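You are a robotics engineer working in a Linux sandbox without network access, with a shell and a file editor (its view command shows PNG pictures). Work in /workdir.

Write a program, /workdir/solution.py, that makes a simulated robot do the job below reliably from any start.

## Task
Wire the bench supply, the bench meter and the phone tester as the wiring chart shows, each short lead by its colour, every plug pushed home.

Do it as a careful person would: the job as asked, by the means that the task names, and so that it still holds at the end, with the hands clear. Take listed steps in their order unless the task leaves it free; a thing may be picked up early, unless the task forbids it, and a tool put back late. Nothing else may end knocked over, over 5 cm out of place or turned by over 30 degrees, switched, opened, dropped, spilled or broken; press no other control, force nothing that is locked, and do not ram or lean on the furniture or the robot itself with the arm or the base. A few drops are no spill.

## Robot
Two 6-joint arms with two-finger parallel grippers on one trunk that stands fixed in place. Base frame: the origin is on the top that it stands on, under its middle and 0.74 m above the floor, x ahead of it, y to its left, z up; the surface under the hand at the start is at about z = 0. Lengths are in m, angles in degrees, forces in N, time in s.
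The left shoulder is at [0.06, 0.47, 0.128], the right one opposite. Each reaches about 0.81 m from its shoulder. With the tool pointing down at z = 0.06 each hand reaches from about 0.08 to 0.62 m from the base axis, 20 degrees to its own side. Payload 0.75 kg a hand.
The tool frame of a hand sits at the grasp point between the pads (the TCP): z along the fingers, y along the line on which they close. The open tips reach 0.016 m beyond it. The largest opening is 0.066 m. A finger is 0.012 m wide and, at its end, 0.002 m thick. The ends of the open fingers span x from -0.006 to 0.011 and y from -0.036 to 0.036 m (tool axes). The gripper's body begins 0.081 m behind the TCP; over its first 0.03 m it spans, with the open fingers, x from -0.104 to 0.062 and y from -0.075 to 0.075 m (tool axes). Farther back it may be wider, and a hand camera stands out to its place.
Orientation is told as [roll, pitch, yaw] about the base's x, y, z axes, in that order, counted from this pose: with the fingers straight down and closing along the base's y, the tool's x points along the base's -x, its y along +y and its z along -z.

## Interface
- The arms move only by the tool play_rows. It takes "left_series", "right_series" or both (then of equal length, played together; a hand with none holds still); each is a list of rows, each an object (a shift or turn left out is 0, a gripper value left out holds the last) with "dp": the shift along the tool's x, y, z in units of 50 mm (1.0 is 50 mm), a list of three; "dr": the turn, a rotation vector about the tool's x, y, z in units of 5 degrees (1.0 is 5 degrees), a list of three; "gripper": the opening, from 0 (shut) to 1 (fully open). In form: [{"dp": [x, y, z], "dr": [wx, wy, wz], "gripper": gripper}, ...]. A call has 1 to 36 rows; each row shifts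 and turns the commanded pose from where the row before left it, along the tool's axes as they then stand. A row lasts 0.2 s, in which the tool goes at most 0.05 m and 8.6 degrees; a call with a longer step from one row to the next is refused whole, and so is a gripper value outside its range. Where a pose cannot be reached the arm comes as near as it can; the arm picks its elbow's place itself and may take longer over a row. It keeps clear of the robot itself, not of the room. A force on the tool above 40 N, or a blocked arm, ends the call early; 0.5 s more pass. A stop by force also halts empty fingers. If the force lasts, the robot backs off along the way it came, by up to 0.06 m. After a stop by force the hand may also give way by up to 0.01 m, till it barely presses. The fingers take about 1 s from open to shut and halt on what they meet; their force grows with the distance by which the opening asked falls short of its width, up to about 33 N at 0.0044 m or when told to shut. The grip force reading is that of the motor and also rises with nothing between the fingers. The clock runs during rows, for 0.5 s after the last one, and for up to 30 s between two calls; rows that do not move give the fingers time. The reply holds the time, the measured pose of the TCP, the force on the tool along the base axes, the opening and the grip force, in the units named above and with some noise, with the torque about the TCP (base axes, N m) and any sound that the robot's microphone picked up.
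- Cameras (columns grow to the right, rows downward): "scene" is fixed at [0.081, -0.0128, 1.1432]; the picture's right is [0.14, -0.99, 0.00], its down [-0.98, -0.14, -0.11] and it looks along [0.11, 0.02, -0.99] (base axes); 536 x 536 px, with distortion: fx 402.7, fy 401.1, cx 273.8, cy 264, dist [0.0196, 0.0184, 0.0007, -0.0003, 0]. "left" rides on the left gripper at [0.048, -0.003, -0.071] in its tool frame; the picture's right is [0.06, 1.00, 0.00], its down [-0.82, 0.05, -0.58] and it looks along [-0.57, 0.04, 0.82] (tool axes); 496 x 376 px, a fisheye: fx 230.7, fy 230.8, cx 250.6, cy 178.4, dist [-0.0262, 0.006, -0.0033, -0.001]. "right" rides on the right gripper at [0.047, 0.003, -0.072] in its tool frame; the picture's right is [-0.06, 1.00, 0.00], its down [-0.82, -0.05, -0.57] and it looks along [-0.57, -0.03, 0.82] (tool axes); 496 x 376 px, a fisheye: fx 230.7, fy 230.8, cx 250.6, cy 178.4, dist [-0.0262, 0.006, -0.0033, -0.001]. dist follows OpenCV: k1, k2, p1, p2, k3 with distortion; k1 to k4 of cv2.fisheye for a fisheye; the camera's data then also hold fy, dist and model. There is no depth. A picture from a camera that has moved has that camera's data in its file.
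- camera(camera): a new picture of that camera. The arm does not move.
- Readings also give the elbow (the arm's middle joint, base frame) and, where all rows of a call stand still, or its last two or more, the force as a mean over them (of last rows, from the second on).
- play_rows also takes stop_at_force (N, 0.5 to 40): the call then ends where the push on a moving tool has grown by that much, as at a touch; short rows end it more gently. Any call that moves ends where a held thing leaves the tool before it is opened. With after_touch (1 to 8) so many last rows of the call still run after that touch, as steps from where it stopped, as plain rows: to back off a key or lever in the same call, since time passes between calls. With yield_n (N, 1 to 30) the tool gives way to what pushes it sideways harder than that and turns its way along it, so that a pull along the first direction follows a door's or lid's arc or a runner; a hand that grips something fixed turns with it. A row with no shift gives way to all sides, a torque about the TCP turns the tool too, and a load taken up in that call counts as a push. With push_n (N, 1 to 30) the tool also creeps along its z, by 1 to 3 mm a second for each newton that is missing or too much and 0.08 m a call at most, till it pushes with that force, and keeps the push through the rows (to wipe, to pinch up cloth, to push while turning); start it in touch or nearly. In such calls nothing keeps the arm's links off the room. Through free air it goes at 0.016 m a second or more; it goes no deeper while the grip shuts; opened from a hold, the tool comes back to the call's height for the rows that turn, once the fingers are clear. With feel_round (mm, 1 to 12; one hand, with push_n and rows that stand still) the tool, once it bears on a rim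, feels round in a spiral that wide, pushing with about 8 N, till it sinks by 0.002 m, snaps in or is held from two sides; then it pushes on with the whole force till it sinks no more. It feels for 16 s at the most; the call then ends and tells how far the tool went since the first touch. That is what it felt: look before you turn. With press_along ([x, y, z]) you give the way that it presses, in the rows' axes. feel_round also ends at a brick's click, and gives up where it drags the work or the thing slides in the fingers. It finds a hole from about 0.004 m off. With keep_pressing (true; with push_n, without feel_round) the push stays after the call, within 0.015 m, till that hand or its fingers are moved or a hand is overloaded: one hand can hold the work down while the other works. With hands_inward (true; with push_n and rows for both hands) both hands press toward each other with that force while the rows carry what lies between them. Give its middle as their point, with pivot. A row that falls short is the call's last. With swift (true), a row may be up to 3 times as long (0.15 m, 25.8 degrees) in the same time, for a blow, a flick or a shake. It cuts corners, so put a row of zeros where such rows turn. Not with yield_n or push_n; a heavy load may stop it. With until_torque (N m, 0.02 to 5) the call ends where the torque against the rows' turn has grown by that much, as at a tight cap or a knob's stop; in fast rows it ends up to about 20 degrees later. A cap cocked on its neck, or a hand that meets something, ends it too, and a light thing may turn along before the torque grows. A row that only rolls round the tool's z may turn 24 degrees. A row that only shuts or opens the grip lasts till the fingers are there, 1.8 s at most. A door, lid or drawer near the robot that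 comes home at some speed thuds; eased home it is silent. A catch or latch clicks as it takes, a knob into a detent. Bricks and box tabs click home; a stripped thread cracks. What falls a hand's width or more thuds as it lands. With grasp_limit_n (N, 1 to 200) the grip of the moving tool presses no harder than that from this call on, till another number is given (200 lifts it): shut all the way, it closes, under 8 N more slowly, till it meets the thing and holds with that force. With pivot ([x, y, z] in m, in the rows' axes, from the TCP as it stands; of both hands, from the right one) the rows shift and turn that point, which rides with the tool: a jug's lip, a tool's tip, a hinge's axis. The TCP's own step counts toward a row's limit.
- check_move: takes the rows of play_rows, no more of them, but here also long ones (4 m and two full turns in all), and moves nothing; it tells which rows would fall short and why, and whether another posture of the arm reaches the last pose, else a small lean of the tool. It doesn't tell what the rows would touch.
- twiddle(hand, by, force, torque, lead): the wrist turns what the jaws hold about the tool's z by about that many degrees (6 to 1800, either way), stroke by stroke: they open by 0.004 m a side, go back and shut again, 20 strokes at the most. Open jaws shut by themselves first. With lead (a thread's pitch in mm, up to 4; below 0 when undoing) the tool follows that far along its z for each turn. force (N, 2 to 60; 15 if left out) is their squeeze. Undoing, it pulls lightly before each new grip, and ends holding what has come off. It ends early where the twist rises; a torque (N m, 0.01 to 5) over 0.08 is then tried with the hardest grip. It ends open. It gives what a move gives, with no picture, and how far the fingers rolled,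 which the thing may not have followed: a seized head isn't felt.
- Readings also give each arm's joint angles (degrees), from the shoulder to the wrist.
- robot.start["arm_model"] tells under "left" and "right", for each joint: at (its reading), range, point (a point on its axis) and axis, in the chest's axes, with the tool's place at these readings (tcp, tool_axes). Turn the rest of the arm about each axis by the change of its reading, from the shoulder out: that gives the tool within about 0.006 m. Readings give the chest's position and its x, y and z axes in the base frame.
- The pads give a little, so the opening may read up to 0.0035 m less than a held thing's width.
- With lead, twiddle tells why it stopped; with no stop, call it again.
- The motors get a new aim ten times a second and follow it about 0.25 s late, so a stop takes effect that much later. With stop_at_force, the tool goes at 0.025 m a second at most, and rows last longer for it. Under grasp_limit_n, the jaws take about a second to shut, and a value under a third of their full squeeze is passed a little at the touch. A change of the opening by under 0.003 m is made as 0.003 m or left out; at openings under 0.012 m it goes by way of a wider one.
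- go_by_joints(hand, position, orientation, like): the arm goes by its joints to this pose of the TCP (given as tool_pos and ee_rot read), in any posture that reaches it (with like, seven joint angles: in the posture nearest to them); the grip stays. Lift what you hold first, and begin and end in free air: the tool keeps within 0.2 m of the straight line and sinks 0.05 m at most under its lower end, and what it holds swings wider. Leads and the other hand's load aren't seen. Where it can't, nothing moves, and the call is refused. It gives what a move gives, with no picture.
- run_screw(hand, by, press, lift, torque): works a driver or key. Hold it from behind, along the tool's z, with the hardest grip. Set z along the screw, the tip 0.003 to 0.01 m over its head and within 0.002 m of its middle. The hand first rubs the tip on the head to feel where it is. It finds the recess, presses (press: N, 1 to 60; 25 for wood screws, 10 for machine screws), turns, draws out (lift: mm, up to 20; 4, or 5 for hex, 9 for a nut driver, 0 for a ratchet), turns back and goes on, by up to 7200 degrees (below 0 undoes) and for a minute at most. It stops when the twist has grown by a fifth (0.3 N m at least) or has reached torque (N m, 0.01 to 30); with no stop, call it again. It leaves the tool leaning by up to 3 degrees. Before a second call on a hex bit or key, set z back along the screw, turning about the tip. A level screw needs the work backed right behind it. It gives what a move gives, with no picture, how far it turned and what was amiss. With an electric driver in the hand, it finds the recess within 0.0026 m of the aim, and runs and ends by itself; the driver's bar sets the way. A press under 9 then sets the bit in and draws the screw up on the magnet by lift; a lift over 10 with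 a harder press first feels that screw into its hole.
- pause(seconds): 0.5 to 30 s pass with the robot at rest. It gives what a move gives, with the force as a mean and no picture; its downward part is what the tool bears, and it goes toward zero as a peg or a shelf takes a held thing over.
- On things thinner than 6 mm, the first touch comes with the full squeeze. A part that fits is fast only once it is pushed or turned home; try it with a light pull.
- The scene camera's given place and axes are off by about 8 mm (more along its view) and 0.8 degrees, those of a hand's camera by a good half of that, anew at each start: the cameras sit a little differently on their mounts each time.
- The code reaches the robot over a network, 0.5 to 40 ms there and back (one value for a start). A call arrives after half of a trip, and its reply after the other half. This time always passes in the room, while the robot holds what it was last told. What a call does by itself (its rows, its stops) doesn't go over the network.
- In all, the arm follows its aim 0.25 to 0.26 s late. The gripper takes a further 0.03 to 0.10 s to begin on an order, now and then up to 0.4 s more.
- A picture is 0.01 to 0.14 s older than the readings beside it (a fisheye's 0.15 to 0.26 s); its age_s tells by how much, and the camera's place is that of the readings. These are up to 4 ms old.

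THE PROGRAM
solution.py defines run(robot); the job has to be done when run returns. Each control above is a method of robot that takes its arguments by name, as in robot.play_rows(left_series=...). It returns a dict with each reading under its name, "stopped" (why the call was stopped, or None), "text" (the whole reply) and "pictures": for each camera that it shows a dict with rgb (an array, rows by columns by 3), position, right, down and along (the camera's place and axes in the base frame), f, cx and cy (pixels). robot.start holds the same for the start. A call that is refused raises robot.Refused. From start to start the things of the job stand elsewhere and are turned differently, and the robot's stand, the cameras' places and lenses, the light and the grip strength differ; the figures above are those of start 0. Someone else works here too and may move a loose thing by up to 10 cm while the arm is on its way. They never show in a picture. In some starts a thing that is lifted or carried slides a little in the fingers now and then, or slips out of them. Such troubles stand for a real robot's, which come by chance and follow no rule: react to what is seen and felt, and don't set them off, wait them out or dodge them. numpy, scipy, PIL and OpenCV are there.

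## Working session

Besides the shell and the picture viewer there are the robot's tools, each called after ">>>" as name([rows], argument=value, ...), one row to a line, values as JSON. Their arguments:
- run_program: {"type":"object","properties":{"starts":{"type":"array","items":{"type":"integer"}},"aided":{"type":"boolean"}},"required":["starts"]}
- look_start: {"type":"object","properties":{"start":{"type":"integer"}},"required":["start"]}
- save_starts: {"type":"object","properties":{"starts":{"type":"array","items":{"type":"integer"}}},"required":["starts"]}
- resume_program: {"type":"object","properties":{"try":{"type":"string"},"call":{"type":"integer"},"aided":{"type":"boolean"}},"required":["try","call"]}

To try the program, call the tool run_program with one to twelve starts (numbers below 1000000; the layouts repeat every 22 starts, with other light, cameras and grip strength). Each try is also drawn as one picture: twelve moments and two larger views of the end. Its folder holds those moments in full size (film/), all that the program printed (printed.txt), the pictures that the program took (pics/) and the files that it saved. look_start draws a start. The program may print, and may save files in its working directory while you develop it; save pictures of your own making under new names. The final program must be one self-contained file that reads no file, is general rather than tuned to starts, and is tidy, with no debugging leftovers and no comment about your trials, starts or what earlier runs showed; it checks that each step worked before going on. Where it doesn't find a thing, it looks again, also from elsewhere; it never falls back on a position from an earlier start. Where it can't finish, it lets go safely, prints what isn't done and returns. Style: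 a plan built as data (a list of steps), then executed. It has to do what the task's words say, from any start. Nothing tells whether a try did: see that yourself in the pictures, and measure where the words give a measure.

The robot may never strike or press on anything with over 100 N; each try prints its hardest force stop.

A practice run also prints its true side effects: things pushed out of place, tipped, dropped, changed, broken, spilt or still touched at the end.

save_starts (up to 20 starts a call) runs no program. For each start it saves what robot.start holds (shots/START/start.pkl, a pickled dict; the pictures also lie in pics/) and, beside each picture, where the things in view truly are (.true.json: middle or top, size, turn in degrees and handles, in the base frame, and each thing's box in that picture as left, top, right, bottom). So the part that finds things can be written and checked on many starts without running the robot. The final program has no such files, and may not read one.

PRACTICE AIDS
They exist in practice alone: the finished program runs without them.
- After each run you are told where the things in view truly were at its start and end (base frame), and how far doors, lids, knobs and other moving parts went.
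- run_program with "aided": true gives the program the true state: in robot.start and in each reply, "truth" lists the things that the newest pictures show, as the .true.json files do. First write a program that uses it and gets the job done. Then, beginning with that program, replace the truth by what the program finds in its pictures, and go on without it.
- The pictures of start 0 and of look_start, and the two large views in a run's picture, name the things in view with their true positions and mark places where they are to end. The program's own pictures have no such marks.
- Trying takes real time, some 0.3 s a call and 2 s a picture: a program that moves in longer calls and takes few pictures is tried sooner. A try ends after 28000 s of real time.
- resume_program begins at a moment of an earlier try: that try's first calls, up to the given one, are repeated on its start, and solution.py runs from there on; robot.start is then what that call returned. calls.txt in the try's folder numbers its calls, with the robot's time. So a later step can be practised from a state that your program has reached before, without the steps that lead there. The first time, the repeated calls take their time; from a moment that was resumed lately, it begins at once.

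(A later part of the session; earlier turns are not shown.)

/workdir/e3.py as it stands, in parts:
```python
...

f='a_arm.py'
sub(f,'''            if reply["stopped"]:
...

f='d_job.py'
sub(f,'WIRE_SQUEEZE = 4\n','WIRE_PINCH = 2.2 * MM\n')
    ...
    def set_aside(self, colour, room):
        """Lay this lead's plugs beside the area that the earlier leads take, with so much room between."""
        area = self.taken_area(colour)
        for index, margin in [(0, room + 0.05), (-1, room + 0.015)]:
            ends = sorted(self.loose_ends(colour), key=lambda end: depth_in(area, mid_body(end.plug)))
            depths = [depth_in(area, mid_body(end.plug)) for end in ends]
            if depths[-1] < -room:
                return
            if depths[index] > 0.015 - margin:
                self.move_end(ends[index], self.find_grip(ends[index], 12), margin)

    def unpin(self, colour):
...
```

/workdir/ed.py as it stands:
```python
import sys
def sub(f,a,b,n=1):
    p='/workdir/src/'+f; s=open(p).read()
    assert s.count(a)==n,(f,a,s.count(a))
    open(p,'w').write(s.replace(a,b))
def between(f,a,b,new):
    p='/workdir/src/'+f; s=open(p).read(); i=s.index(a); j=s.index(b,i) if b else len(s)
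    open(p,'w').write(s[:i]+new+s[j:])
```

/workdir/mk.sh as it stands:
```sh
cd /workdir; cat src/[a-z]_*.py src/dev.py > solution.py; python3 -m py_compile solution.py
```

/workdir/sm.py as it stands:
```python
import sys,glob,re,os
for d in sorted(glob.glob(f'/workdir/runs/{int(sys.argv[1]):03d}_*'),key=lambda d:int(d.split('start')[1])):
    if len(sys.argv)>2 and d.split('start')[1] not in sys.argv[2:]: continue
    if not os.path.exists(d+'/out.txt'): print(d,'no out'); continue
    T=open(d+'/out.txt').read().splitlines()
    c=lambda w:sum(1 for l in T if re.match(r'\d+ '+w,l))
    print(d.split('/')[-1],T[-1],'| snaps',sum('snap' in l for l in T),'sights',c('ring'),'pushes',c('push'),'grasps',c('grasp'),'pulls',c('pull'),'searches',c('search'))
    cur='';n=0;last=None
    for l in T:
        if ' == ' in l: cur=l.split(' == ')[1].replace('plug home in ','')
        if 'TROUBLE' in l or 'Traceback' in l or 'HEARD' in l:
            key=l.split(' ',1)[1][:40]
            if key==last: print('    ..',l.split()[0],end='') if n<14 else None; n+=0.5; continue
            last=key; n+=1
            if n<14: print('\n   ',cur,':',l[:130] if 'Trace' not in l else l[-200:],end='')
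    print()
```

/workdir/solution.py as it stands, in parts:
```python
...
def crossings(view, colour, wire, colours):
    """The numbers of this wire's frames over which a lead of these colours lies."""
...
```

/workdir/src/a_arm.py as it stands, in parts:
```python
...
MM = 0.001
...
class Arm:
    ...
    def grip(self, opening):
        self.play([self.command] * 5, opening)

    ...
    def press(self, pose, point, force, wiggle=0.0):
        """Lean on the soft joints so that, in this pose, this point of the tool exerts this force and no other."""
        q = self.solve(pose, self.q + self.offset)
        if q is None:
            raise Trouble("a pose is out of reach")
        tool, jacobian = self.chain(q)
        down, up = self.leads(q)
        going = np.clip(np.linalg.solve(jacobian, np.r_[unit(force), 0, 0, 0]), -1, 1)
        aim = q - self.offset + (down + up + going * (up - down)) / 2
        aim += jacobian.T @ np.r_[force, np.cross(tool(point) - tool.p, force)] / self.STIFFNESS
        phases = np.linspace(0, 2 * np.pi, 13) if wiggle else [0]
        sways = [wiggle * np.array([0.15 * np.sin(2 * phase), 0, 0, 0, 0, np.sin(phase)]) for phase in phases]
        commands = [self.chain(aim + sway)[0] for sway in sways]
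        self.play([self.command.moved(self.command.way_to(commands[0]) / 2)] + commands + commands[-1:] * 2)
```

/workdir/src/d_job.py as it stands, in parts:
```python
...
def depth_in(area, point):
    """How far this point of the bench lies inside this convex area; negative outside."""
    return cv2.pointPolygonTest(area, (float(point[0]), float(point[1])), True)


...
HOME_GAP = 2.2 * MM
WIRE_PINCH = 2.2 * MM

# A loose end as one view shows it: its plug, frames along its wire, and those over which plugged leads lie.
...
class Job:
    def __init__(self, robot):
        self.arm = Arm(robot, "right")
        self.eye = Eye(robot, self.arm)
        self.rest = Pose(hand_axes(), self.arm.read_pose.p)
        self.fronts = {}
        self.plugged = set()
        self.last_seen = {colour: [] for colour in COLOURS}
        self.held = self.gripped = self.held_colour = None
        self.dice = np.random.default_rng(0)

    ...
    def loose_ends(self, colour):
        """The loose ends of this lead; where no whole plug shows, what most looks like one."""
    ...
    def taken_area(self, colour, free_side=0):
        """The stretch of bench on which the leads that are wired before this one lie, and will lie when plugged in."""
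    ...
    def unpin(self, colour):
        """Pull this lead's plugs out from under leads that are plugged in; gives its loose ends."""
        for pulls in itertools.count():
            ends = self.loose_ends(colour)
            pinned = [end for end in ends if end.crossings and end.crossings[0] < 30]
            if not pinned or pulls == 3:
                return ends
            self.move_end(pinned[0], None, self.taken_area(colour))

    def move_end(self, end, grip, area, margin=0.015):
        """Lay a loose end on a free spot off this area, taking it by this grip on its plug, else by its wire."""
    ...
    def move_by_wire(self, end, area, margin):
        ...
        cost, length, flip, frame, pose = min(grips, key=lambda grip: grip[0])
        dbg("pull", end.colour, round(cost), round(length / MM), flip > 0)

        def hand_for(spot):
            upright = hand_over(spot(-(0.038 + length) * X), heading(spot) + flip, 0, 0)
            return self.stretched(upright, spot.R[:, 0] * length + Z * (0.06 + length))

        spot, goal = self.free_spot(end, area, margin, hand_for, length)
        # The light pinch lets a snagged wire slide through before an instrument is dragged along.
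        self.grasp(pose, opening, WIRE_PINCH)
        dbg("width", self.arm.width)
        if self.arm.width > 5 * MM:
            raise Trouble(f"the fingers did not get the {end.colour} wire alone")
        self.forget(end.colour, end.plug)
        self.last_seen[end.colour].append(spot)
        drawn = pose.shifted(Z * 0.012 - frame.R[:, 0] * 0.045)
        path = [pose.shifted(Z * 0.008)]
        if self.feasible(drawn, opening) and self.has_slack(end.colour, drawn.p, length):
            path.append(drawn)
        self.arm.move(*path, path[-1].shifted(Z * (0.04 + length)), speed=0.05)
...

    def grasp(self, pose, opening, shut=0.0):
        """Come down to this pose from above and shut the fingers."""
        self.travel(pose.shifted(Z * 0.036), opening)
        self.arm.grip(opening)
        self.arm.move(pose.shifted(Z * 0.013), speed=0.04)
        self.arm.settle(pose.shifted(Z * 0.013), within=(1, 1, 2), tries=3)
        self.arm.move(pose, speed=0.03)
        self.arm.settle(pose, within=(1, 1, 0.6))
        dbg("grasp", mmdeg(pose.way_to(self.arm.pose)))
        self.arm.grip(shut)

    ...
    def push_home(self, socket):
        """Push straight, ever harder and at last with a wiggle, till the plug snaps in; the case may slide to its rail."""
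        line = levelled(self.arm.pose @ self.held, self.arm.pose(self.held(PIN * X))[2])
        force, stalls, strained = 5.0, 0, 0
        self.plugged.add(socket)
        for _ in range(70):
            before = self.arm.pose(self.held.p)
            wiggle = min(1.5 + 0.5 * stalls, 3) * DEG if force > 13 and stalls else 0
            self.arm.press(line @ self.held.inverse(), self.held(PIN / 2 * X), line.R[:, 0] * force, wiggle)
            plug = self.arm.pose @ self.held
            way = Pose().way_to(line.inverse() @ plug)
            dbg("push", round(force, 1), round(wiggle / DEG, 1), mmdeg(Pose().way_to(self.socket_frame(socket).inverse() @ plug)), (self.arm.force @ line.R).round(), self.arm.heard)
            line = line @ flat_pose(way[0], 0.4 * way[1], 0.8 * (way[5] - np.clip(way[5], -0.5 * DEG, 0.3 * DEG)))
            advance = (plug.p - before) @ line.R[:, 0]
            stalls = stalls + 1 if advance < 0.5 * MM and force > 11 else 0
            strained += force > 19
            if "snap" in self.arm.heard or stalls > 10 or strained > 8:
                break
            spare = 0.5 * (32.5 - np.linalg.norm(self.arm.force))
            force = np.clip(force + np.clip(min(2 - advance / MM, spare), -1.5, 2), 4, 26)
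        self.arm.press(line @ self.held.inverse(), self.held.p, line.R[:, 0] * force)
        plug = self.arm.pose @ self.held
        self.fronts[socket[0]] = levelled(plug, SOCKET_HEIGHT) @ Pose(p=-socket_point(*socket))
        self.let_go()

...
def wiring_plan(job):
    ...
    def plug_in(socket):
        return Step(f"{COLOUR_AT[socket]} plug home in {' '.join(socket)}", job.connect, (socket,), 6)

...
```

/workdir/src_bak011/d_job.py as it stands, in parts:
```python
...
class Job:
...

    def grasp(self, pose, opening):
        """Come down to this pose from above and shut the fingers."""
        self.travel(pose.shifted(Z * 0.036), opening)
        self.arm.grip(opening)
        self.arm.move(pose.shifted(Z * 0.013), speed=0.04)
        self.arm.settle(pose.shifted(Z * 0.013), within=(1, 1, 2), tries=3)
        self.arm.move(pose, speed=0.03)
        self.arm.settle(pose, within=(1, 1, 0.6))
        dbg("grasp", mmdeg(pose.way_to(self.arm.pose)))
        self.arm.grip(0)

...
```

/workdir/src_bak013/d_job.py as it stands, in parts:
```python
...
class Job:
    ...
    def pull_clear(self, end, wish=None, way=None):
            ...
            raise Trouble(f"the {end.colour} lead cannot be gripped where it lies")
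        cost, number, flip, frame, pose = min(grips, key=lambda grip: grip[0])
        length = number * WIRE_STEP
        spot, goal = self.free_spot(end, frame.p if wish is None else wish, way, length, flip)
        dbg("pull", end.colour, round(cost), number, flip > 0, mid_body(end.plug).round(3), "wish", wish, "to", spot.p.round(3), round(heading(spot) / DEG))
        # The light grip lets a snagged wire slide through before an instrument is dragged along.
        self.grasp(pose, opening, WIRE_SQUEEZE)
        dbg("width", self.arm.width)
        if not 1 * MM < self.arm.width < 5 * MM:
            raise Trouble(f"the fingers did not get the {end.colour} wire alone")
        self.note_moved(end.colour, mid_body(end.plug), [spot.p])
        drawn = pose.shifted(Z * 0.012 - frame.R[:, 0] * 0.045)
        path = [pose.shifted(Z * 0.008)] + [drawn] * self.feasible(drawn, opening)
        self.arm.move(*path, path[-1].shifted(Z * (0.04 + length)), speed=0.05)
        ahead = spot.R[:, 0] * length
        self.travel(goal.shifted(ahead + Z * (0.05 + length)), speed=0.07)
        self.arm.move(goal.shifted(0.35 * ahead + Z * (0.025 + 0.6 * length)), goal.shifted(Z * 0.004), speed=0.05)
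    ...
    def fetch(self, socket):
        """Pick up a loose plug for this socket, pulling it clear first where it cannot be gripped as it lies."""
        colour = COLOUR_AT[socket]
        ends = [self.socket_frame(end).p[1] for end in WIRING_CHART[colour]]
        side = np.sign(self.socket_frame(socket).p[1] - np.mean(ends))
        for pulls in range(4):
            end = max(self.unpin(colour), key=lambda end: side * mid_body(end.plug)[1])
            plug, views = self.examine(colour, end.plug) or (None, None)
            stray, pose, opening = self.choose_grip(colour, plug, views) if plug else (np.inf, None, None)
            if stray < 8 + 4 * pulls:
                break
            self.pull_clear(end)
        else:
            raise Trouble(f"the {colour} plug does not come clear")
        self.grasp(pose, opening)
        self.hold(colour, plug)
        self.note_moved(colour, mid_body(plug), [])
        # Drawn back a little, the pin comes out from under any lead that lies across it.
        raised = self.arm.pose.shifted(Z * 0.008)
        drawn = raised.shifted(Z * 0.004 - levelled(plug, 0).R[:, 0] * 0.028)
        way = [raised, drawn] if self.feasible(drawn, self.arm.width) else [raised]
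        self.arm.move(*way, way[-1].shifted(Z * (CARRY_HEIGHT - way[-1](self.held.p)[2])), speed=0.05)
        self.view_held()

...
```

```bash
cd /workdir && python3 - <<'E'
from ed import *
f='d_job.py'
sub(f,"WIRE_PINCH = 2.2 * MM\n","")
sub(f,"""        # The light pinch lets a snagged wire slide through before an instrument is dragged along.
        self.grasp(pose, opening, WIRE_PINCH)
""","""        self.grasp(pose, opening)
""")
sub(f,"if self.arm.width > 5 * MM:","if not 1 * MM < self.arm.width < 5 * MM:")
sub(f,"def grasp(self, pose, opening, shut=0.0):","def grasp(self, pose, opening):")
sub(f,"self.arm.grip(shut)","self.arm.grip(0.0)")
sub(f,"""        force, stalls, strained = 5.0, 0, 0
        self.plugged.add(socket)
""","""        force, spare, stalls, strained = 5.0, np.inf, 0, 0
        self.plugged.add(socket)
        self.pushes[socket] += 1
""")
sub(f,"if force > 13 and stalls else 0","if stalls and (force > 13 or spare < 1) else 0")
sub(f,"""            stalls = stalls + 1 if advance < 0.5 * MM and force > 11 else 0
""","""            stalls = stalls + 1 if advance < 0.5 * MM and (stalls or force > 11 or spare < 1) else 0
""")
sub(f,"""            spare = 0.5 * (32.5 - np.linalg.norm(self.arm.force))
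""","""            # The force reading includes the joints' friction, and has to stay under the arm's own stop.
            highest = min(31.5 + 0.7 * stalls, 34 + self.pushes[socket], 38)
            spare = 0.5 * (highest - np.linalg.norm(self.arm.force))
""")
sub(f,"""        self.plugged = set()
""","""        self.plugged = set()
        self.pushes = collections.Counter()
""")
sub(f,"""        for pulls in itertools.count():
            ends = self.loose_ends(colour)
            pinned = [end for end in ends if end.crossings and end.crossings[0] < 30]
            if not pinned or pulls == 3:
                return ends
            self.move_end(pinned[0], None, self.taken_area(colour))
""","""        area = self.taken_area(colour)
        for pulls in itertools.count():
            ends = self.loose_ends(colour)
            pinned = [end for end in ends
                      if end.crossings and end.crossings[0] < 30 and depth_in(area, end.wire[0].p) > -0.01]
            if not pinned or pulls == 3:
                return ends
            self.move_end(pinned[0], None, area)
""")
sub(f,"job.connect, (socket,), 6)","job.connect, (socket,), 8)")
sub('a_arm.py',"""        sways = [wiggle * np.array([0.15 * np.sin(2 * phase), 0, 0, 0, 0, np.sin(phase)]) for phase in phases]
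""","""        sideways = 0.15 if np.linalg.norm(self.force) < 27 else 0.0
        sways = [wiggle * np.array([sideways * np.sin(2 * phase), 0, 0, 0, 0, np.sin(phase)]) for phase in phases]
""")
E
sh mk.sh; grep -n "wire" runs/014_start{5,8,17}/out.txt | grep -v "\[\] " | head -40; grep -n "def taken_area" -A10 solution.py
```

```text
runs/014_start5/out.txt:7:67 wire yellow 37 []
runs/014_start5/out.txt:8:70 wire yellow 39 []
runs/014_start5/out.txt:14:98 wire yellow 37 []
runs/014_start5/out.txt:15:101 wire yellow 36 []
runs/014_start5/out.txt:22:129 wire blue 38 []
runs/014_start5/out.txt:23:132 wire blue 39 []
runs/014_start5/out.txt:29:160 wire blue 39 []
runs/014_start5/out.txt:30:163 wire blue 35 []
runs/014_start5/out.txt:37:194 wire black 39 []
runs/014_start5/out.txt:38:197 wire black 39 []
runs/014_start5/out.txt:40:203 wire black 39 []
runs/014_start5/out.txt:41:206 wire black 39 []
runs/014_start5/out.txt:50:238 wire red 39 []
runs/014_start5/out.txt:51:241 wire red 38 []
runs/014_start5/out.txt:80:296 wire red 36 []
runs/014_start5/out.txt:111:356 wire black 37 []
runs/014_start5/out.txt:112:359 wire black 39 []
runs/014_start5/out.txt:140:419 wire black 38 []
runs/014_start5/out.txt:151:450 wire black 35 []
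runs/014_start5/out.txt:182:513 wire blue 39 []
runs/014_start5/out.txt:183:516 wire blue 39 [4, 5, 6, 7, 29, 30]
runs/014_start5/out.txt:192:543 wire blue 39 []
runs/014_start5/out.txt:193:546 wire blue 39 [4, 5, 6, 7, 29, 30, 31]
runs/014_start5/out.txt:202:572 wire blue 39 [3, 4, 5, 30, 31]
runs/014_start5/out.txt:203:575 wire blue 39 []
runs/014_start5/out.txt:209:597 wire blue 39 []
runs/014_start5/out.txt:210:600 wire blue 39 [33, 34, 35]
runs/014_start5/out.txt:219:633 wire blue 39 []
runs/014_start5/out.txt:220:636 wire blue 39 [34, 35]
runs/014_start5/out.txt:231:679 wire blue 36 []
runs/014_start5/out.txt:232:682 wire blue 39 []
runs/014_start5/out.txt:273:816 wire blue 39 []
runs/014_start5/out.txt:274:819 wire blue 37 []
runs/014_start5/out.txt:318:917 wire blue 38 []
runs/014_start5/out.txt:355:992 wire yellow 36 []
runs/014_start5/out.txt:356:995 wire yellow 39 []
runs/014_start5/out.txt:391:1069 wire yellow 38 []
runs/014_start8/out.txt:7:58 wire yellow 39 []
runs/014_start8/out.txt:8:61 wire yellow 39 []
runs/014_start8/out.txt:14:88 wire yellow 38 []
1009:    def taken_area(self, colour, free_side=0):
1010-        """The stretch of bench on which the leads that are wired before this one lie, and will lie when plugged in."""
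1011-        corners, angles = [self.row_middle() + 0.2 * X], np.linspace(0, np.pi, 7)[:, None]
1012-        for other in itertools.takewhile(colour.__ne__, WIRING_CHART):
1013-            first, second = (self.socket_frame(socket).p for socket in WIRING_CHART[other])
1014-            across = (first + second) / 2 + 0.6 * (first - second) * np.cos(angles)
1015-            corners += [across + 0.2 * X, across - X * (0.11 + 0.06 * np.sin(angles))]
1016-            corners += [plug(lattice([0.02, -0.22], [-0.012, 0.012], [0])) for plug in self.last_seen[other]]
1017-        corners = np.vstack(corners)
1018-        return cv2.convexHull(np.vstack([corners, corners - free_side * Y])[:, :2].astype(np.float32))
1019-
```

```bash
cd /workdir && cat sc.py | head -30; python3 sc.py 14 5,8,17 5,8,10,12
```

```text
# python3 sc.py RUN starts(comma) step-indices(comma)  scene pictures at step beginnings
from lib import *
n=int(sys.argv[1]); ims=[]; z=float(sys.argv[4]) if len(sys.argv)>4 else 1.2
want=sys.argv[3].split(',')
for st in map(int,sys.argv[2].split(',')):
    L=loadlog(n,st); S=[(i,l) for i,l in enumerate(L) if 'step' in l]; U=[s for k,s in enumerate(S) if k==0 or s[1]['step']!=S[k-1][1]['step']]
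    for w in want:
        if int(w)>=len(U): ims.append(np.zeros_like(ims[-1])); continue
        i,l=U[int(w)]; p=l['r']['pictures']['scene']; R=np.stack([p[k] for k in('right','down','along')],1)
        G=np.stack(np.broadcast_arrays(np.arange(.47,.03,-.0028/z)[:,None],np.arange(.17,-.55,-.0028/z)[None],0.),-1); c=(G-p['position'])@R
        im=sample(p['rgb'][...,::-1].copy(),c[...,:2]/c[...,2:]*p['f']+[p['cx'],p['cy']],cv2.INTER_CUBIC)
        cv2.putText(im,f"{st} {i} {l['step'].replace('plug home in ','')[:20]}",(2,11),0,.4,(0,255,0),1); ims.append(im)
cv2.imwrite('v/o.png',grid(ims,len(want)*(2 if len(want)<3 else 1)))
```

View /workdir/v/o.png

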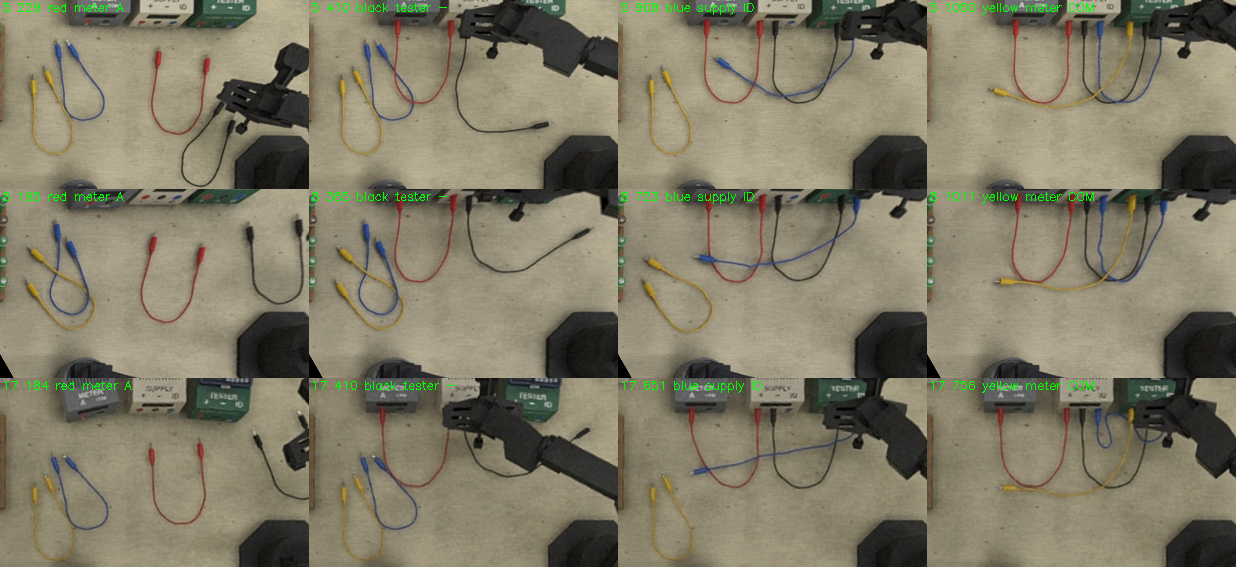

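>>> run_program(starts=[70,75,76,77,79,81,84,85,86,87,71,74])

```text
start 70: the program ran to its end; ended at 1035 s after 698 calls; force stops 0; side effects: none; picture: runs/015_start70/film.png
truly, at the start (base frame, m): short yellow lead middle [0.159, -0.006, 0.003]; yellow test plug middle [0.274, 0.029, 0.006], turned -101.0 degrees; yellow test plug middle [0.253, -0.081, 0.006], turned -101.0 degrees; short blue lead middle [0.182, -0.219, 0.003]; blue test plug middle [0.271, -0.148, 0.006], turned -77.0 degrees; blue test plug middle [0.303, -0.248, 0.006], turned -82.0 degrees; short red lead middle [0.198, -0.262, 0.003]; red test plug middle [0.295, -0.189, 0.006], turned -81.0 degrees; red test plug middle [0.311, -0.3, 0.006], turned -79.0 degrees; short black lead middle [0.246, -0.477, 0.003]; black test plug middle [0.34, -0.402, 0.006], turned -79.0 degrees; black test plug middle [0.362, -0.511, 0.006], turned -79.0 degrees; teal sleeve middle [0.326, 0.485, 0.027], turned -78.0 degrees; phone tester middle [0.461, -0.305, 0.047], turned -90.0 degrees; power bank leaflet middle [0.575, 0.37, 0.133], turned -90.0 degrees; steel cradle middle [0.326, 0.37, 0.012], turned -90.0 degrees
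truly, at the end (base frame, m): short yellow lead middle [0.299, -0.161, 0.02]; yellow test plug middle [0.392, -0.052, 0.032], turned -93.0 degrees; yellow test plug middle [0.395, -0.27, 0.032], turned -91.0 degrees; short blue lead middle [0.291, -0.272, 0.016]; blue test plug middle [0.395, -0.204, 0.032], turned -91.0 degrees; blue test plug middle [0.395, -0.34, 0.032], turned -90.0 degrees; short red lead middle [0.29, -0.073, 0.016]; red test plug middle [0.394, -0.013, 0.032], turned -92.0 degrees; red test plug middle [0.395, -0.134, 0.032], turned -90.0 degrees; short black lead middle [0.291, -0.236, 0.015]; black test plug middle [0.395, -0.169, 0.032], turned -90.0 degrees; black test plug middle [0.395, -0.305, 0.032], turned -90.0 degrees; teal sleeve middle [0.326, 0.485, 0.027], turned -78.0 degrees; phone tester middle [0.462, -0.305, 0.047], turned -90.0 degrees; power bank leaflet middle [0.575, 0.37, 0.133], turned -90.0 degrees; steel cradle middle [0.326, 0.37, 0.012], turned -90.0 degrees
All four leads are wired as the chart shows, with every plug home.

start 75: the program ran to its end; ended at 1179 s after 806 calls; force stops 0; side effects: none; picture: runs/015_start75/film.png
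truly, at the start (base frame, m): short yellow lead middle [0.175, 0.086, 0.003]; yellow test plug middle [0.281, 0.143, 0.006], turned -89.0 degrees; yellow test plug middle [0.283, 0.031, 0.006], turned -89.0 degrees; short blue lead middle [0.202, -0.105, 0.003]; blue test plug middle [0.282, -0.012, 0.006], turned -68.0 degrees; blue test plug middle [0.319, -0.116, 0.006], turned -68.0 degrees; short red lead middle [0.187, -0.219, 0.004]; red test plug middle [0.299, -0.186, 0.006], turned -101.0 degrees; red test plug middle [0.285, -0.29, 0.006], turned -99.0 degrees; short black lead middle [0.248, -0.438, 0.003]; black test plug middle [0.314, -0.338, 0.006], turned -61.0 degrees; black test plug middle [0.369, -0.436, 0.006], turned -61.0 degrees; teal sleeve middle [0.326, 0.485, 0.027], turned -78.0 degrees; black cell shell middle [0.221, 0.48, 0.018], turned -82.0 degrees; steel cradle middle [0.326, 0.37, 0.012], turned -90.0 degrees; phone tester middle [0.461, -0.305, 0.047], turned -90.0 degrees
truly, at the end (base frame, m): short yellow lead middle [0.302, -0.158, 0.021]; yellow test plug middle [0.395, -0.044, 0.032], turned -89.0 degrees; yellow test plug middle [0.395, -0.27, 0.032], turned -90.0 degrees; short blue lead middle [0.292, -0.269, 0.015]; blue test plug middle [0.395, -0.205, 0.032], turned -90.0 degrees; blue test plug middle [0.395, -0.34, 0.032], turned -90.0 degrees; short red lead middle [0.291, -0.07, 0.015]; red test plug middle [0.395, -0.004, 0.032], turned -90.0 degrees; red test plug middle [0.395, -0.135, 0.032], turned -90.0 degrees; short black lead middle [0.291, -0.237, 0.015]; black test plug middle [0.395, -0.17, 0.032], turned -90.0 degrees; black test plug middle [0.395, -0.305, 0.032], turned -90.0 degrees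; teal sleeve middle [0.326, 0.485, 0.027], turned -78.0 degrees; black cell shell middle [0.221, 0.48, 0.018], turned -82.0 degrees; steel cradle middle [0.326, 0.37, 0.012], turned -90.0 degrees; phone tester middle [0.462, -0.305, 0.047], turned -90.0 degrees
All four leads are wired as the chart shows, with every plug home.

start 76: the program ran to its end; ended at 1068 s after 713 calls; force stops 0; side effects: none; picture: runs/015_start76/film.png
truly, at the start (base frame, m): short yellow lead middle [0.223, 0.104, 0.003]; yellow test plug middle [0.342, 0.117, 0.006], turned -111.0 degrees; yellow test plug middle [0.302, 0.013, 0.006], turned -111.0 degrees; short blue lead middle [0.19, -0.093, 0.004]; blue test plug middle [0.291, -0.027, 0.006], turned -84.0 degrees; blue test plug middle [0.302, -0.139, 0.006], turned -84.0 degrees; short red lead middle [0.171, -0.134, 0.003]; red test plug middle [0.283, -0.088, 0.006], turned -94.0 degrees; red test plug middle [0.272, -0.2, 0.006], turned -95.0 degrees; short black lead middle [0.258, -0.423, 0.003]; black test plug middle [0.349, -0.343, 0.006], turned -76.0 degrees; black test plug middle [0.376, -0.452, 0.006], turned -76.0 degrees; teal sleeve middle [0.326, 0.485, 0.027], turned -78.0 degrees; power bank leaflet middle [0.575, 0.37, 0.133], turned -90.0 degrees; steel cradle middle [0.326, 0.37, 0.012], turned -90.0 degrees; black cell shell middle [0.221, 0.48, 0.018], turned -82.0 degrees
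truly, at the end (base frame, m): short yellow lead middle [0.3, -0.165, 0.02]; yellow test plug middle [0.395, -0.056, 0.032], turned -89.0 degrees; yellow test plug middle [0.395, -0.27, 0.032], turned -90.0 degrees; short blue lead middle [0.293, -0.263, 0.017]; blue test plug middle [0.395, -0.205, 0.032], turned -90.0 degrees; blue test plug middle [0.395, -0.34, 0.032], turned -90.0 degrees; short red lead middle [0.291, -0.077, 0.015]; red test plug middle [0.395, -0.015, 0.032], turned -90.0 degrees; red test plug middle [0.395, -0.135, 0.032], turned -90.0 degrees; short black lead middle [0.292, -0.236, 0.015]; black test plug middle [0.395, -0.17, 0.032], turned -90.0 degrees; black test plug middle [0.395, -0.305, 0.032], turned -90.0 degrees; teal sleeve middle [0.326, 0.485, 0.027], turned -78.0 degrees; power bank leaflet middle [0.575, 0.37, 0.133], turned -90.0 degrees; steel cradle middle [0.326, 0.37, 0.012], turned -90.0 degrees; black cell shell middle [0.221, 0.48, 0.018], turned -82.0 degrees
All four leads are wired as the chart shows, with every plug home.

start 77: the program ran to its end; ended at 1126 s after 734 calls; force stops 0; side effects: none; picture: runs/015_start77/film.png
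truly, at the start (base frame, m): short yellow lead middle [0.199, 0.112, 0.003]; yellow test plug middle [0.318, 0.138, 0.006], turned -107.0 degrees; yellow test plug middle [0.285, 0.03, 0.006], turned -107.0 degrees; short blue lead middle [0.227, -0.094, 0.003]; blue test plug middle [0.32, -0.018, 0.006], turned -78.0 degrees; blue test plug middle [0.343, -0.127, 0.006], turned -78.0 degrees; short red lead middle [0.216, -0.286, 0.004]; red test plug middle [0.269, -0.179, 0.006], turned -54.0 degrees; red test plug middle [0.336, -0.268, 0.006], turned -54.0 degrees; short black lead middle [0.241, -0.345, 0.003]; black test plug middle [0.36, -0.322, 0.006], turned -107.0 degrees; black test plug middle [0.328, -0.429, 0.006], turned -107.0 degrees; teal sleeve middle [0.326, 0.485, 0.027], turned -78.0 degrees; power bank leaflet middle [0.575, 0.37, 0.133], turned -90.0 degrees; steel cradle middle [0.326, 0.37, 0.012], turned -90.0 degrees; black cell shell middle [0.221, 0.48, 0.018], turned -82.0 degrees
truly, at the end (base frame, m): short yellow lead middle [0.3, -0.164, 0.02]; yellow test plug middle [0.395, -0.054, 0.032], turned -90.0 degrees; yellow test plug middle [0.395, -0.271, 0.032], turned -90.0 degrees; short blue lead middle [0.291, -0.274, 0.017]; blue test plug middle [0.395, -0.208, 0.032], turned -90.0 degrees; blue test plug middle [0.395, -0.341, 0.032], turned -90.0 degrees; short red lead middle [0.291, -0.078, 0.016]; red test plug middle [0.395, -0.014, 0.032], turned -90.0 degrees; red test plug middle [0.395, -0.138, 0.032], turned -90.0 degrees; short black lead middle [0.291, -0.239, 0.015]; black test plug middle [0.395, -0.173, 0.032], turned -90.0 degrees; black test plug middle [0.395, -0.306, 0.032], turned -90.0 degrees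; teal sleeve middle [0.326, 0.485, 0.027], turned -78.0 degrees; power bank leaflet middle [0.575, 0.37, 0.133], turned -90.0 degrees; steel cradle middle [0.326, 0.37, 0.012], turned -90.0 degrees; black cell shell middle [0.221, 0.48, 0.018], turned -82.0 degrees
All four leads are wired as the chart shows, with every plug home.

start 79: the program ran to its end; ended at 1317 s after 820 calls; force stops 0; side effects: none; picture: runs/015_start79/film.png
truly, at the start (base frame, m): short yellow lead middle [0.212, -0.065, 0.003]; yellow test plug middle [0.332, -0.044, 0.006], turned -107.0 degrees; yellow test plug middle [0.295, -0.151, 0.006], turned -106.0 degrees; short blue lead middle [0.185, -0.149, 0.003]; blue test plug middle [0.294, -0.097, 0.006], turned -92.0 degrees; blue test plug middle [0.289, -0.209, 0.006], turned -92.0 degrees; short red lead middle [0.23, -0.286, 0.004]; red test plug middle [0.346, -0.253, 0.006], turned -103.0 degrees; red test plug middle [0.322, -0.363, 0.006], turned -101.0 degrees; short black lead middle [0.201, -0.318, 0.003]; black test plug middle [0.328, -0.305, 0.006], turned -104.0 degrees; black test plug middle [0.275, -0.404, 0.006], turned -112.0 degrees; teal sleeve middle [0.326, 0.435, 0.027], turned -78.0 degrees; phone tester middle [0.455, -0.368, 0.047], turned -95.0 degrees; power bank leaflet middle [0.575, 0.32, 0.133], turned -90.0 degrees; steel cradle middle [0.326, 0.32, 0.012], turned -90.0 degrees
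truly, at the end (base frame, m): short yellow lead middle [0.3, -0.221, 0.027]; yellow test plug middle [0.392, -0.117, 0.032], turned -84.0 degrees; yellow test plug middle [0.395, -0.336, 0.032], turned 90.0 degrees; short blue lead middle [0.294, -0.322, 0.016]; blue test plug middle [0.395, -0.255, 0.032], turned -90.0 degrees; blue test plug middle [0.395, -0.406, 0.032], turned -90.0 degrees; short red lead middle [0.289, -0.149, 0.02]; red test plug middle [0.388, -0.077, 0.032], turned -84.0 degrees; red test plug middle [0.395, -0.185, 0.032], turned -90.0 degrees; short black lead middle [0.293, -0.295, 0.015]; black test plug middle [0.395, -0.22, 0.032], turned -90.0 degrees; black test plug middle [0.395, -0.371, 0.032], turned -90.0 degrees; teal sleeve middle [0.326, 0.435, 0.027], turned -78.0 degrees; phone tester middle [0.462, -0.372, 0.047], turned -90.0 degrees; power bank leaflet middle [0.575, 0.32, 0.133], turned -90.0 degrees; steel cradle middle [0.326, 0.32, 0.012], turned -90.0 degrees
All four leads are wired as the chart shows, with every plug home.

start 81: the program ran to its end; ended at 1286 s after 821 calls; force stops 0; side effects: none; picture: runs/015_start81/film.png
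truly, at the start (base frame, m): short yellow lead middle [0.176, -0.049, 0.003]; yellow test plug middle [0.268, 0.028, 0.006], turned -79.0 degrees; yellow test plug middle [0.292, -0.082, 0.006], turned -79.0 degrees; short blue lead middle [0.222, -0.083, 0.003]; blue test plug middle [0.334, -0.04, 0.006], turned -96.0 degrees; blue test plug middle [0.322, -0.151, 0.006], turned -96.0 degrees; short red lead middle [0.201, -0.212, 0.003]; red test plug middle [0.327, -0.186, 0.006], turned -101.0 degrees; red test plug middle [0.281, -0.293, 0.006], turned -104.0 degrees; short black lead middle [0.167, -0.309, 0.003]; black test plug middle [0.256, -0.225, 0.006], turned -76.0 degrees; black test plug middle [0.283, -0.335, 0.006], turned -76.0 degrees; teal sleeve middle [0.326, 0.485, 0.027], turned -78.0 degrees; black cell shell middle [0.221, 0.48, 0.018], turned -82.0 degrees; steel cradle middle [0.326, 0.37, 0.012], turned -90.0 degrees; orange button middle [0.211, 0.37, 0.006], turned -90.0 degrees
truly, at the end (base frame, m): short yellow lead middle [0.296, -0.187, 0.022]; yellow test plug middle [0.391, -0.075, 0.032], turned -80.0 degrees; yellow test plug middle [0.395, -0.287, 0.032], turned -91.0 degrees; short blue lead middle [0.292, -0.278, 0.017]; blue test plug middle [0.395, -0.205, 0.032], turned -90.0 degrees; blue test plug middle [0.395, -0.358, 0.032], turned -90.0 degrees; short red lead middle [0.289, -0.112, 0.02]; red test plug middle [0.383, -0.036, 0.032], turned -80.0 degrees; red test plug middle [0.395, -0.135, 0.032], turned -90.0 degrees; short black lead middle [0.293, -0.245, 0.015]; black test plug middle [0.395, -0.17, 0.032], turned -90.0 degrees; black test plug middle [0.395, -0.323, 0.032], turned -90.0 degrees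; teal sleeve middle [0.326, 0.485, 0.027], turned -78.0 degrees; black cell shell middle [0.221, 0.48, 0.018], turned -82.0 degrees; steel cradle middle [0.326, 0.37, 0.012], turned -90.0 degrees; orange button middle [0.211, 0.37, 0.006], turned -90.0 degrees
All four leads are wired as the chart shows, with every plug home.

start 84: the program ran to its end; ended at 1216 s after 768 calls; force stops 0; side effects: none; picture: runs/015_start84/film.png
truly, at the start (base frame, m): short yellow lead middle [0.136, -0.049, 0.003]; yellow test plug middle [0.246, 0.001, 0.006], turned -93.0 degrees; yellow test plug middle [0.24, -0.111, 0.006], turned -94.0 degrees; short blue lead middle [0.222, -0.098, 0.003]; blue test plug middle [0.333, -0.05, 0.006], turned -94.0 degrees; blue test plug middle [0.324, -0.162, 0.006], turned -94.0 degrees; short red lead middle [0.208, -0.243, 0.003]; red test plug middle [0.322, -0.204, 0.006], turned -99.0 degrees; red test plug middle [0.305, -0.315, 0.006], turned -99.0 degrees; short black lead middle [0.253, -0.47, 0.003]; black test plug middle [0.316, -0.368, 0.006], turned -59.0 degrees; black test plug middle [0.373, -0.464, 0.006], turned -59.0 degrees; teal sleeve middle [0.326, 0.485, 0.027], turned -78.0 degrees; phone tester middle [0.447, -0.307, 0.047], turned -90.0 degrees; power bank leaflet middle [0.575, 0.37, 0.133], turned -90.0 degrees; steel cradle middle [0.326, 0.37, 0.012], turned -90.0 degrees
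truly, at the end (base frame, m): short yellow lead middle [0.299, -0.167, 0.019]; yellow test plug middle [0.395, -0.064, 0.032], turned -91.0 degrees; yellow test plug middle [0.395, -0.272, 0.032], turned -91.0 degrees; short blue lead middle [0.292, -0.272, 0.015]; blue test plug middle [0.395, -0.205, 0.032], turned -90.0 degrees; blue test plug middle [0.395, -0.342, 0.032], turned -90.0 degrees; short red lead middle [0.29, -0.078, 0.015]; red test plug middle [0.395, -0.024, 0.032], turned -90.0 degrees; red test plug middle [0.395, -0.135, 0.032], turned -90.0 degrees; short black lead middle [0.292, -0.239, 0.015]; black test plug middle [0.395, -0.17, 0.032], turned -90.0 degrees; black test plug middle [0.395, -0.307, 0.032], turned -90.0 degrees; teal sleeve middle [0.326, 0.485, 0.027], turned -78.0 degrees; phone tester middle [0.462, -0.307, 0.047], turned -90.0 degrees; power bank leaflet middle [0.575, 0.37, 0.133], turned -90.0 degrees; steel cradle middle [0.326, 0.37, 0.012], turned -90.0 degrees
All four leads are wired as the chart shows, with every plug home.

start 85: the program ran to its end; ended at 2483 s after 1700 calls; force stops 0; side effects: ct blue lead a is still touched; picture: runs/015_start85/film.png
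truly, at the start (base frame, m): short yellow lead middle [0.21, -0.003, 0.003]; yellow test plug middle [0.327, 0.021, 0.006], turned -105.0 degrees; yellow test plug middle [0.298, -0.087, 0.006], turned -108.0 degrees; short blue lead middle [0.203, -0.06, 0.003]; blue test plug middle [0.317, -0.021, 0.006], turned -99.0 degrees; blue test plug middle [0.3, -0.132, 0.006], turned -99.0 degrees; short red lead middle [0.197, -0.195, 0.003]; red test plug middle [0.317, -0.187, 0.006], turned -114.0 degrees; red test plug middle [0.272, -0.29, 0.006], turned -114.0 degrees; short black lead middle [0.211, -0.281, 0.003]; black test plug middle [0.326, -0.244, 0.006], turned -100.0 degrees; black test plug middle [0.307, -0.355, 0.006], turned -100.0 degrees; teal sleeve middle [0.326, 0.485, 0.027], turned -78.0 degrees; black cell shell middle [0.221, 0.48, 0.018], turned -82.0 degrees; steel cradle middle [0.326, 0.37, 0.012], turned -90.0 degrees; orange button middle [0.211, 0.37, 0.006], turned -90.0 degrees
truly, at the end (base frame, m): short yellow lead middle [0.234, 0.021, 0.003]; yellow test plug middle [0.305, 0.12, 0.006], turned -61.0 degrees; yellow test plug middle [0.325, 0.052, 0.006], turned -33.0 degrees; short blue lead middle [0.264, -0.22, 0.014]; blue test plug middle [0.381, -0.208, 0.038], turned 90.0 degrees; blue test plug middle [0.26, -0.325, 0.006], turned -2.0 degrees; short red lead middle [0.29, -0.075, 0.016]; red test plug middle [0.393, -0.017, 0.032], turned -94.0 degrees; red test plug middle [0.395, -0.136, 0.032], turned -90.0 degrees; short black lead middle [0.292, -0.237, 0.013]; black test plug middle [0.395, -0.171, 0.032], turned -90.0 degrees; black test plug middle [0.395, -0.306, 0.032], turned -90.0 degrees; bench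 supply middle [0.462, -0.171, 0.04], turned -90.0 degrees; phone tester middle [0.462, -0.306, 0.047], turned -90.0 degrees; bench meter middle [0.458, -0.042, 0.04], turned -94.0 degrees; wiring chart middle [0.617, -0.159, 0.14], turned -91.0 degrees

start 86: the program ran to its end; ended at 2024 s after 1217 calls; force stops 1, the hardest at 40 N; side effects: none; picture: runs/015_start86/film.png
truly, at the start (base frame, m): short yellow lead middle [0.189, -0.096, 0.003]; yellow test plug middle [0.278, -0.015, 0.006], turned -76.0 degrees; yellow test plug middle [0.306, -0.124, 0.006], turned -76.0 degrees; short blue lead middle [0.188, -0.148, 0.003]; blue test plug middle [0.3, -0.09, 0.006], turned -86.0 degrees; blue test plug middle [0.29, -0.201, 0.006], turned -88.0 degrees; short red lead middle [0.246, -0.28, 0.003]; red test plug middle [0.358, -0.236, 0.006], turned -96.0 degrees; red test plug middle [0.346, -0.347, 0.006], turned -96.0 degrees; short black lead middle [0.3, -0.468, 0.003]; black test plug middle [0.42, -0.457, 0.006], turned -112.0 degrees; black test plug middle [0.378, -0.561, 0.006], turned -112.0 degrees; phone tester middle [0.449, -0.353, 0.047], turned -90.0 degrees; teal sleeve middle [0.326, 0.435, 0.027], turned -78.0 degrees; power bank leaflet middle [0.575, 0.32, 0.133], turned -90.0 degrees; steel cradle middle [0.326, 0.32, 0.012], turned -90.0 degrees
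truly, at the end (base frame, m): short yellow lead middle [0.295, -0.196, 0.018]; yellow test plug middle [0.395, -0.105, 0.032], turned -90.0 degrees; yellow test plug middle [0.393, -0.298, 0.032], turned -99.0 degrees; short blue lead middle [0.288, -0.3, 0.026]; blue test plug middle [0.395, -0.254, 0.032], turned -90.0 degrees; blue test plug middle [0.382, -0.367, 0.032], turned 81.0 degrees; short red lead middle [0.291, -0.126, 0.015]; red test plug middle [0.395, -0.065, 0.032], turned -90.0 degrees; red test plug middle [0.395, -0.184, 0.032], turned -90.0 degrees; short black lead middle [0.303, -0.266, 0.017]; black test plug middle [0.395, -0.219, 0.032], turned 90.0 degrees; black test plug middle [0.388, -0.333, 0.032], turned 81.0 degrees; teal sleeve middle [0.326, 0.435, 0.027], turned -78.0 degrees; phone tester middle [0.454, -0.343, 0.047], turned -99.0 degrees; power bank leaflet middle [0.575, 0.32, 0.133], turned -90.0 degrees; steel cradle middle [0.326, 0.32, 0.012], turned -90.0 degrees
All four leads are wired as the chart shows, with every plug home.

start 87: the program ran to its end; ended at 947 s after 650 calls; force stops 0; side effects: none; picture: runs/015_start87/film.png
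truly, at the start (base frame, m): short yellow lead middle [0.238, 0.037, 0.003]; yellow test plug middle [0.357, 0.06, 0.006], turned -107.0 degrees; yellow test plug middle [0.324, -0.047, 0.006], turned -107.0 degrees; short blue lead middle [0.251, -0.221, 0.003]; blue test plug middle [0.357, -0.16, 0.006], turned -89.0 degrees; blue test plug middle [0.358, -0.271, 0.006], turned -88.0 degrees; short red lead middle [0.245, -0.258, 0.003]; red test plug middle [0.357, -0.204, 0.006], turned -90.0 degrees; red test plug middle [0.348, -0.316, 0.006], turned -91.0 degrees; short black lead middle [0.258, -0.445, 0.003]; black test plug middle [0.348, -0.365, 0.006], turned -76.0 degrees; black test plug middle [0.375, -0.474, 0.006], turned -76.0 degrees; teal sleeve middle [0.326, 0.435, 0.027], turned -78.0 degrees; phone tester middle [0.457, -0.364, 0.047], turned -91.0 degrees; power bank leaflet middle [0.575, 0.32, 0.133], turned -90.0 degrees; steel cradle middle [0.326, 0.32, 0.012], turned -90.0 degrees
truly, at the end (base frame, m): short yellow lead middle [0.302, -0.217, 0.019]; yellow test plug middle [0.395, -0.105, 0.032], turned -90.0 degrees; yellow test plug middle [0.396, -0.33, 0.032], turned -90.0 degrees; short blue lead middle [0.291, -0.33, 0.017]; blue test plug middle [0.395, -0.254, 0.032], turned -91.0 degrees; blue test plug middle [0.395, -0.4, 0.032], turned -90.0 degrees; short red lead middle [0.291, -0.126, 0.015]; red test plug middle [0.395, -0.065, 0.032], turned -90.0 degrees; red test plug middle [0.395, -0.184, 0.032], turned -90.0 degrees; short black lead middle [0.292, -0.291, 0.015]; black test plug middle [0.395, -0.219, 0.032], turned -90.0 degrees; black test plug middle [0.395, -0.365, 0.032], turned -90.0 degrees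; teal sleeve middle [0.326, 0.435, 0.027], turned -78.0 degrees; power bank leaflet middle [0.575, 0.32, 0.133], turned -90.0 degrees; phone tester middle [0.462, -0.365, 0.047], turned -90.0 degrees; steel cradle middle [0.326, 0.32, 0.012], turned -90.0 degrees
All four leads are wired as the chart shows, with every plug home.

start 71: the program ran to its end; ended at 1383 s after 895 calls; force stops 0; side effects: none; picture: runs/015_start71/film.png
truly, at the start (base frame, m): short yellow lead middle [0.206, 0.006, 0.003]; yellow test plug middle [0.32, 0.046, 0.006], turned -98.0 degrees; yellow test plug middle [0.303, -0.065, 0.006], turned -98.0 degrees; short blue lead middle [0.237, -0.171, 0.003]; blue test plug middle [0.342, -0.112, 0.006], turned -88.0 degrees; blue test plug middle [0.346, -0.224, 0.006], turned -89.0 degrees; short red lead middle [0.225, -0.23, 0.003]; red test plug middle [0.338, -0.185, 0.006], turned -96.0 degrees; red test plug middle [0.325, -0.297, 0.006], turned -96.0 degrees; short black lead middle [0.11, -0.26, 0.003]; black test plug middle [0.23, -0.253, 0.006], turned -114.0 degrees; black test plug middle [0.184, -0.356, 0.006], turned -115.0 degrees; teal sleeve middle [0.326, 0.485, 0.027], turned -78.0 degrees; black cell shell middle [0.221, 0.48, 0.018], turned -82.0 degrees; steel cradle middle [0.326, 0.37, 0.012], turned -90.0 degrees; phone tester middle [0.461, -0.305, 0.047], turned -90.0 degrees
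truly, at the end (base frame, m): short yellow lead middle [0.3, -0.163, 0.02]; yellow test plug middle [0.395, -0.055, 0.032], turned -90.0 degrees; yellow test plug middle [0.395, -0.27, 0.032], turned -90.0 degrees; short blue lead middle [0.292, -0.273, 0.017]; blue test plug middle [0.395, -0.205, 0.032], turned -90.0 degrees; blue test plug middle [0.395, -0.34, 0.032], turned -90.0 degrees; short red lead middle [0.291, -0.077, 0.015]; red test plug middle [0.395, -0.015, 0.032], turned -90.0 degrees; red test plug middle [0.395, -0.135, 0.032], turned -90.0 degrees; short black lead middle [0.292, -0.238, 0.015]; black test plug middle [0.395, -0.17, 0.032], turned -90.0 degrees; black test plug middle [0.395, -0.305, 0.032], turned -90.0 degrees; teal sleeve middle [0.326, 0.485, 0.027], turned -78.0 degrees; black cell shell middle [0.221, 0.48, 0.018], turned -82.0 degrees; steel cradle middle [0.326, 0.37, 0.012], turned -90.0 degrees; phone tester middle [0.462, -0.305, 0.047], turned -90.0 degrees
All four leads are wired as the chart shows, with every plug home.

start 74: the program ran to its end; ended at 1274 s after 816 calls; force stops 0; side effects: none; picture: runs/015_start74/film.png
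truly, at the start (base frame, m): short yellow lead middle [0.16, -0.071, 0.003]; yellow test plug middle [0.23, 0.024, 0.006], turned -67.0 degrees; yellow test plug middle [0.283, -0.075, 0.006], turned -67.0 degrees; short blue lead middle [0.176, -0.06, 0.004]; blue test plug middle [0.305, -0.008, 0.006], turned -89.0 degrees; blue test plug middle [0.255, -0.145, 0.006], turned -102.0 degrees; short red lead middle [0.202, -0.204, 0.003]; red test plug middle [0.317, -0.17, 0.006], turned -101.0 degrees; red test plug middle [0.295, -0.28, 0.006], turned -101.0 degrees; short black lead middle [0.245, -0.461, 0.003]; black test plug middle [0.342, -0.39, 0.006], turned -81.0 degrees; black test plug middle [0.359, -0.5, 0.006], turned -81.0 degrees; teal sleeve middle [0.326, 0.485, 0.027], turned -78.0 degrees; black cell shell middle [0.221, 0.48, 0.018], turned -82.0 degrees; steel cradle middle [0.326, 0.37, 0.012], turned -90.0 degrees; orange button middle [0.211, 0.37, 0.006], turned -90.0 degrees
truly, at the end (base frame, m): short yellow lead middle [0.302, -0.156, 0.026]; yellow test plug middle [0.395, -0.052, 0.032], turned -90.0 degrees; yellow test plug middle [0.395, -0.27, 0.032], turned 90.0 degrees; short blue lead middle [0.297, -0.244, 0.022]; blue test plug middle [0.393, -0.201, 0.032], turned -91.0 degrees; blue test plug middle [0.395, -0.34, 0.032], turned -90.0 degrees; short red lead middle [0.29, -0.072, 0.016]; red test plug middle [0.395, -0.012, 0.032], turned -90.0 degrees; red test plug middle [0.395, -0.131, 0.032], turned -91.0 degrees; short black lead middle [0.291, -0.235, 0.015]; black test plug middle [0.394, -0.166, 0.032], turned -91.0 degrees; black test plug middle [0.395, -0.305, 0.032], turned -90.0 degrees; teal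 sleeve middle [0.326, 0.485, 0.027], turned -78.0 degrees; black cell shell middle [0.221, 0.48, 0.018], turned -82.0 degrees; steel cradle middle [0.326, 0.37, 0.012], turned -90.0 degrees; orange button middle [0.211, 0.37, 0.006], turned -90.0 degrees
All four leads are wired as the chart shows, with every plug home.
```

```bash
cd /workdir && cp -r src src_bak015 && python3 sm.py 15 | cut -c1-220; python3 sc.py 15 85,86 5,7,9,10
```

```text
015_start70 698 END real s 1120 cpu 59 | snaps 8 sights 8 pushes 68 grasps 12 pulls 0 searches 15

015_start71 895 END real s 1408 cpu 81 | snaps 8 sights 8 pushes 79 grasps 16 pulls 3 searches 41

    blue tester ID : 582 TROUBLE the fingers did not get the blue wire alone
015_start74 816 END real s 1348 cpu 92 | snaps 8 sights 8 pushes 76 grasps 16 pulls 5 searches 20

    blue supply ID : 523 TROUBLE the fingers did not get the blue wire alone
015_start75 806 END real s 1284 cpu 61 | snaps 8 sights 8 pushes 98 grasps 13 pulls 0 searches 14

    blue tester ID : 488 TROUBLE the blue plug has slid in the fingers
015_start76 713 END real s 1218 cpu 72 | snaps 8 sights 8 pushes 79 grasps 13 pulls 1 searches 15

    blue supply ID : 515 TROUBLE the blue plug has slid in the fingers
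015_start77 734 END real s 1231 cpu 63 | snaps 8 sights 8 pushes 102 grasps 12 pulls 0 searches 14

    red supply + : 266 TROUBLE the red plug has slid in the fingers
015_start79 820 END real s 1408 cpu 77 | snaps 8 sights 8 pushes 107 grasps 17 pulls 3 searches 17

015_start81 821 END real s 1354 cpu 69 | snaps 8 sights 8 pushes 106 grasps 16 pulls 2 searches 16

015_start84 768 END real s 1320 cpu 71 | snaps 8 sights 8 pushes 104 grasps 14 pulls 1 searches 15

015_start85 1700 END real s 2445 cpu 94 | snaps 4 sights 25 pushes 63 grasps 25 pulls 4 searches 30

    black tester - : 445 TROUBLE the plug lies badly in the fingers
    blue tester ID : 589 TROUBLE the socket is not where it was
    blue tester ID : 715 TROUBLE the blue plug has slid in the fingers    .. 789    .. 857    .. 929    .. 966    .. 1040    .. 1114    .. 1309
    blue supply ID : : [row for row, _ in part]}, **options) File "solution.py", line 1409, in f if len(LOG)>MAXCALLS: raise RuntimeError('too many calls') ^^^^^^^^^^^^^^^^^^^^^^^^^^^^^^^^^^^^ RuntimeError: too many call
015_start86 1217 END real s 2025 cpu 192 | snaps 8 sights 8 pushes 105 grasps 25 pulls 12 searches 72

    blue tester ID : 600 TROUBLE stopped in row 5 (right hand): the force on the tool passed its limit at 40 N (the readings are from after the stop); 
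    blue supply ID : 665 TROUBLE the fingers did not get the blue wire alone    .. 701    .. 742    .. 781    .. 823    .. 864    .. 910    .. 958    .. 1119
015_start87 650 END real s 1082 cpu 59 | snaps 8 sights 8 pushes 70 grasps 11 pulls 0 searches 14
```

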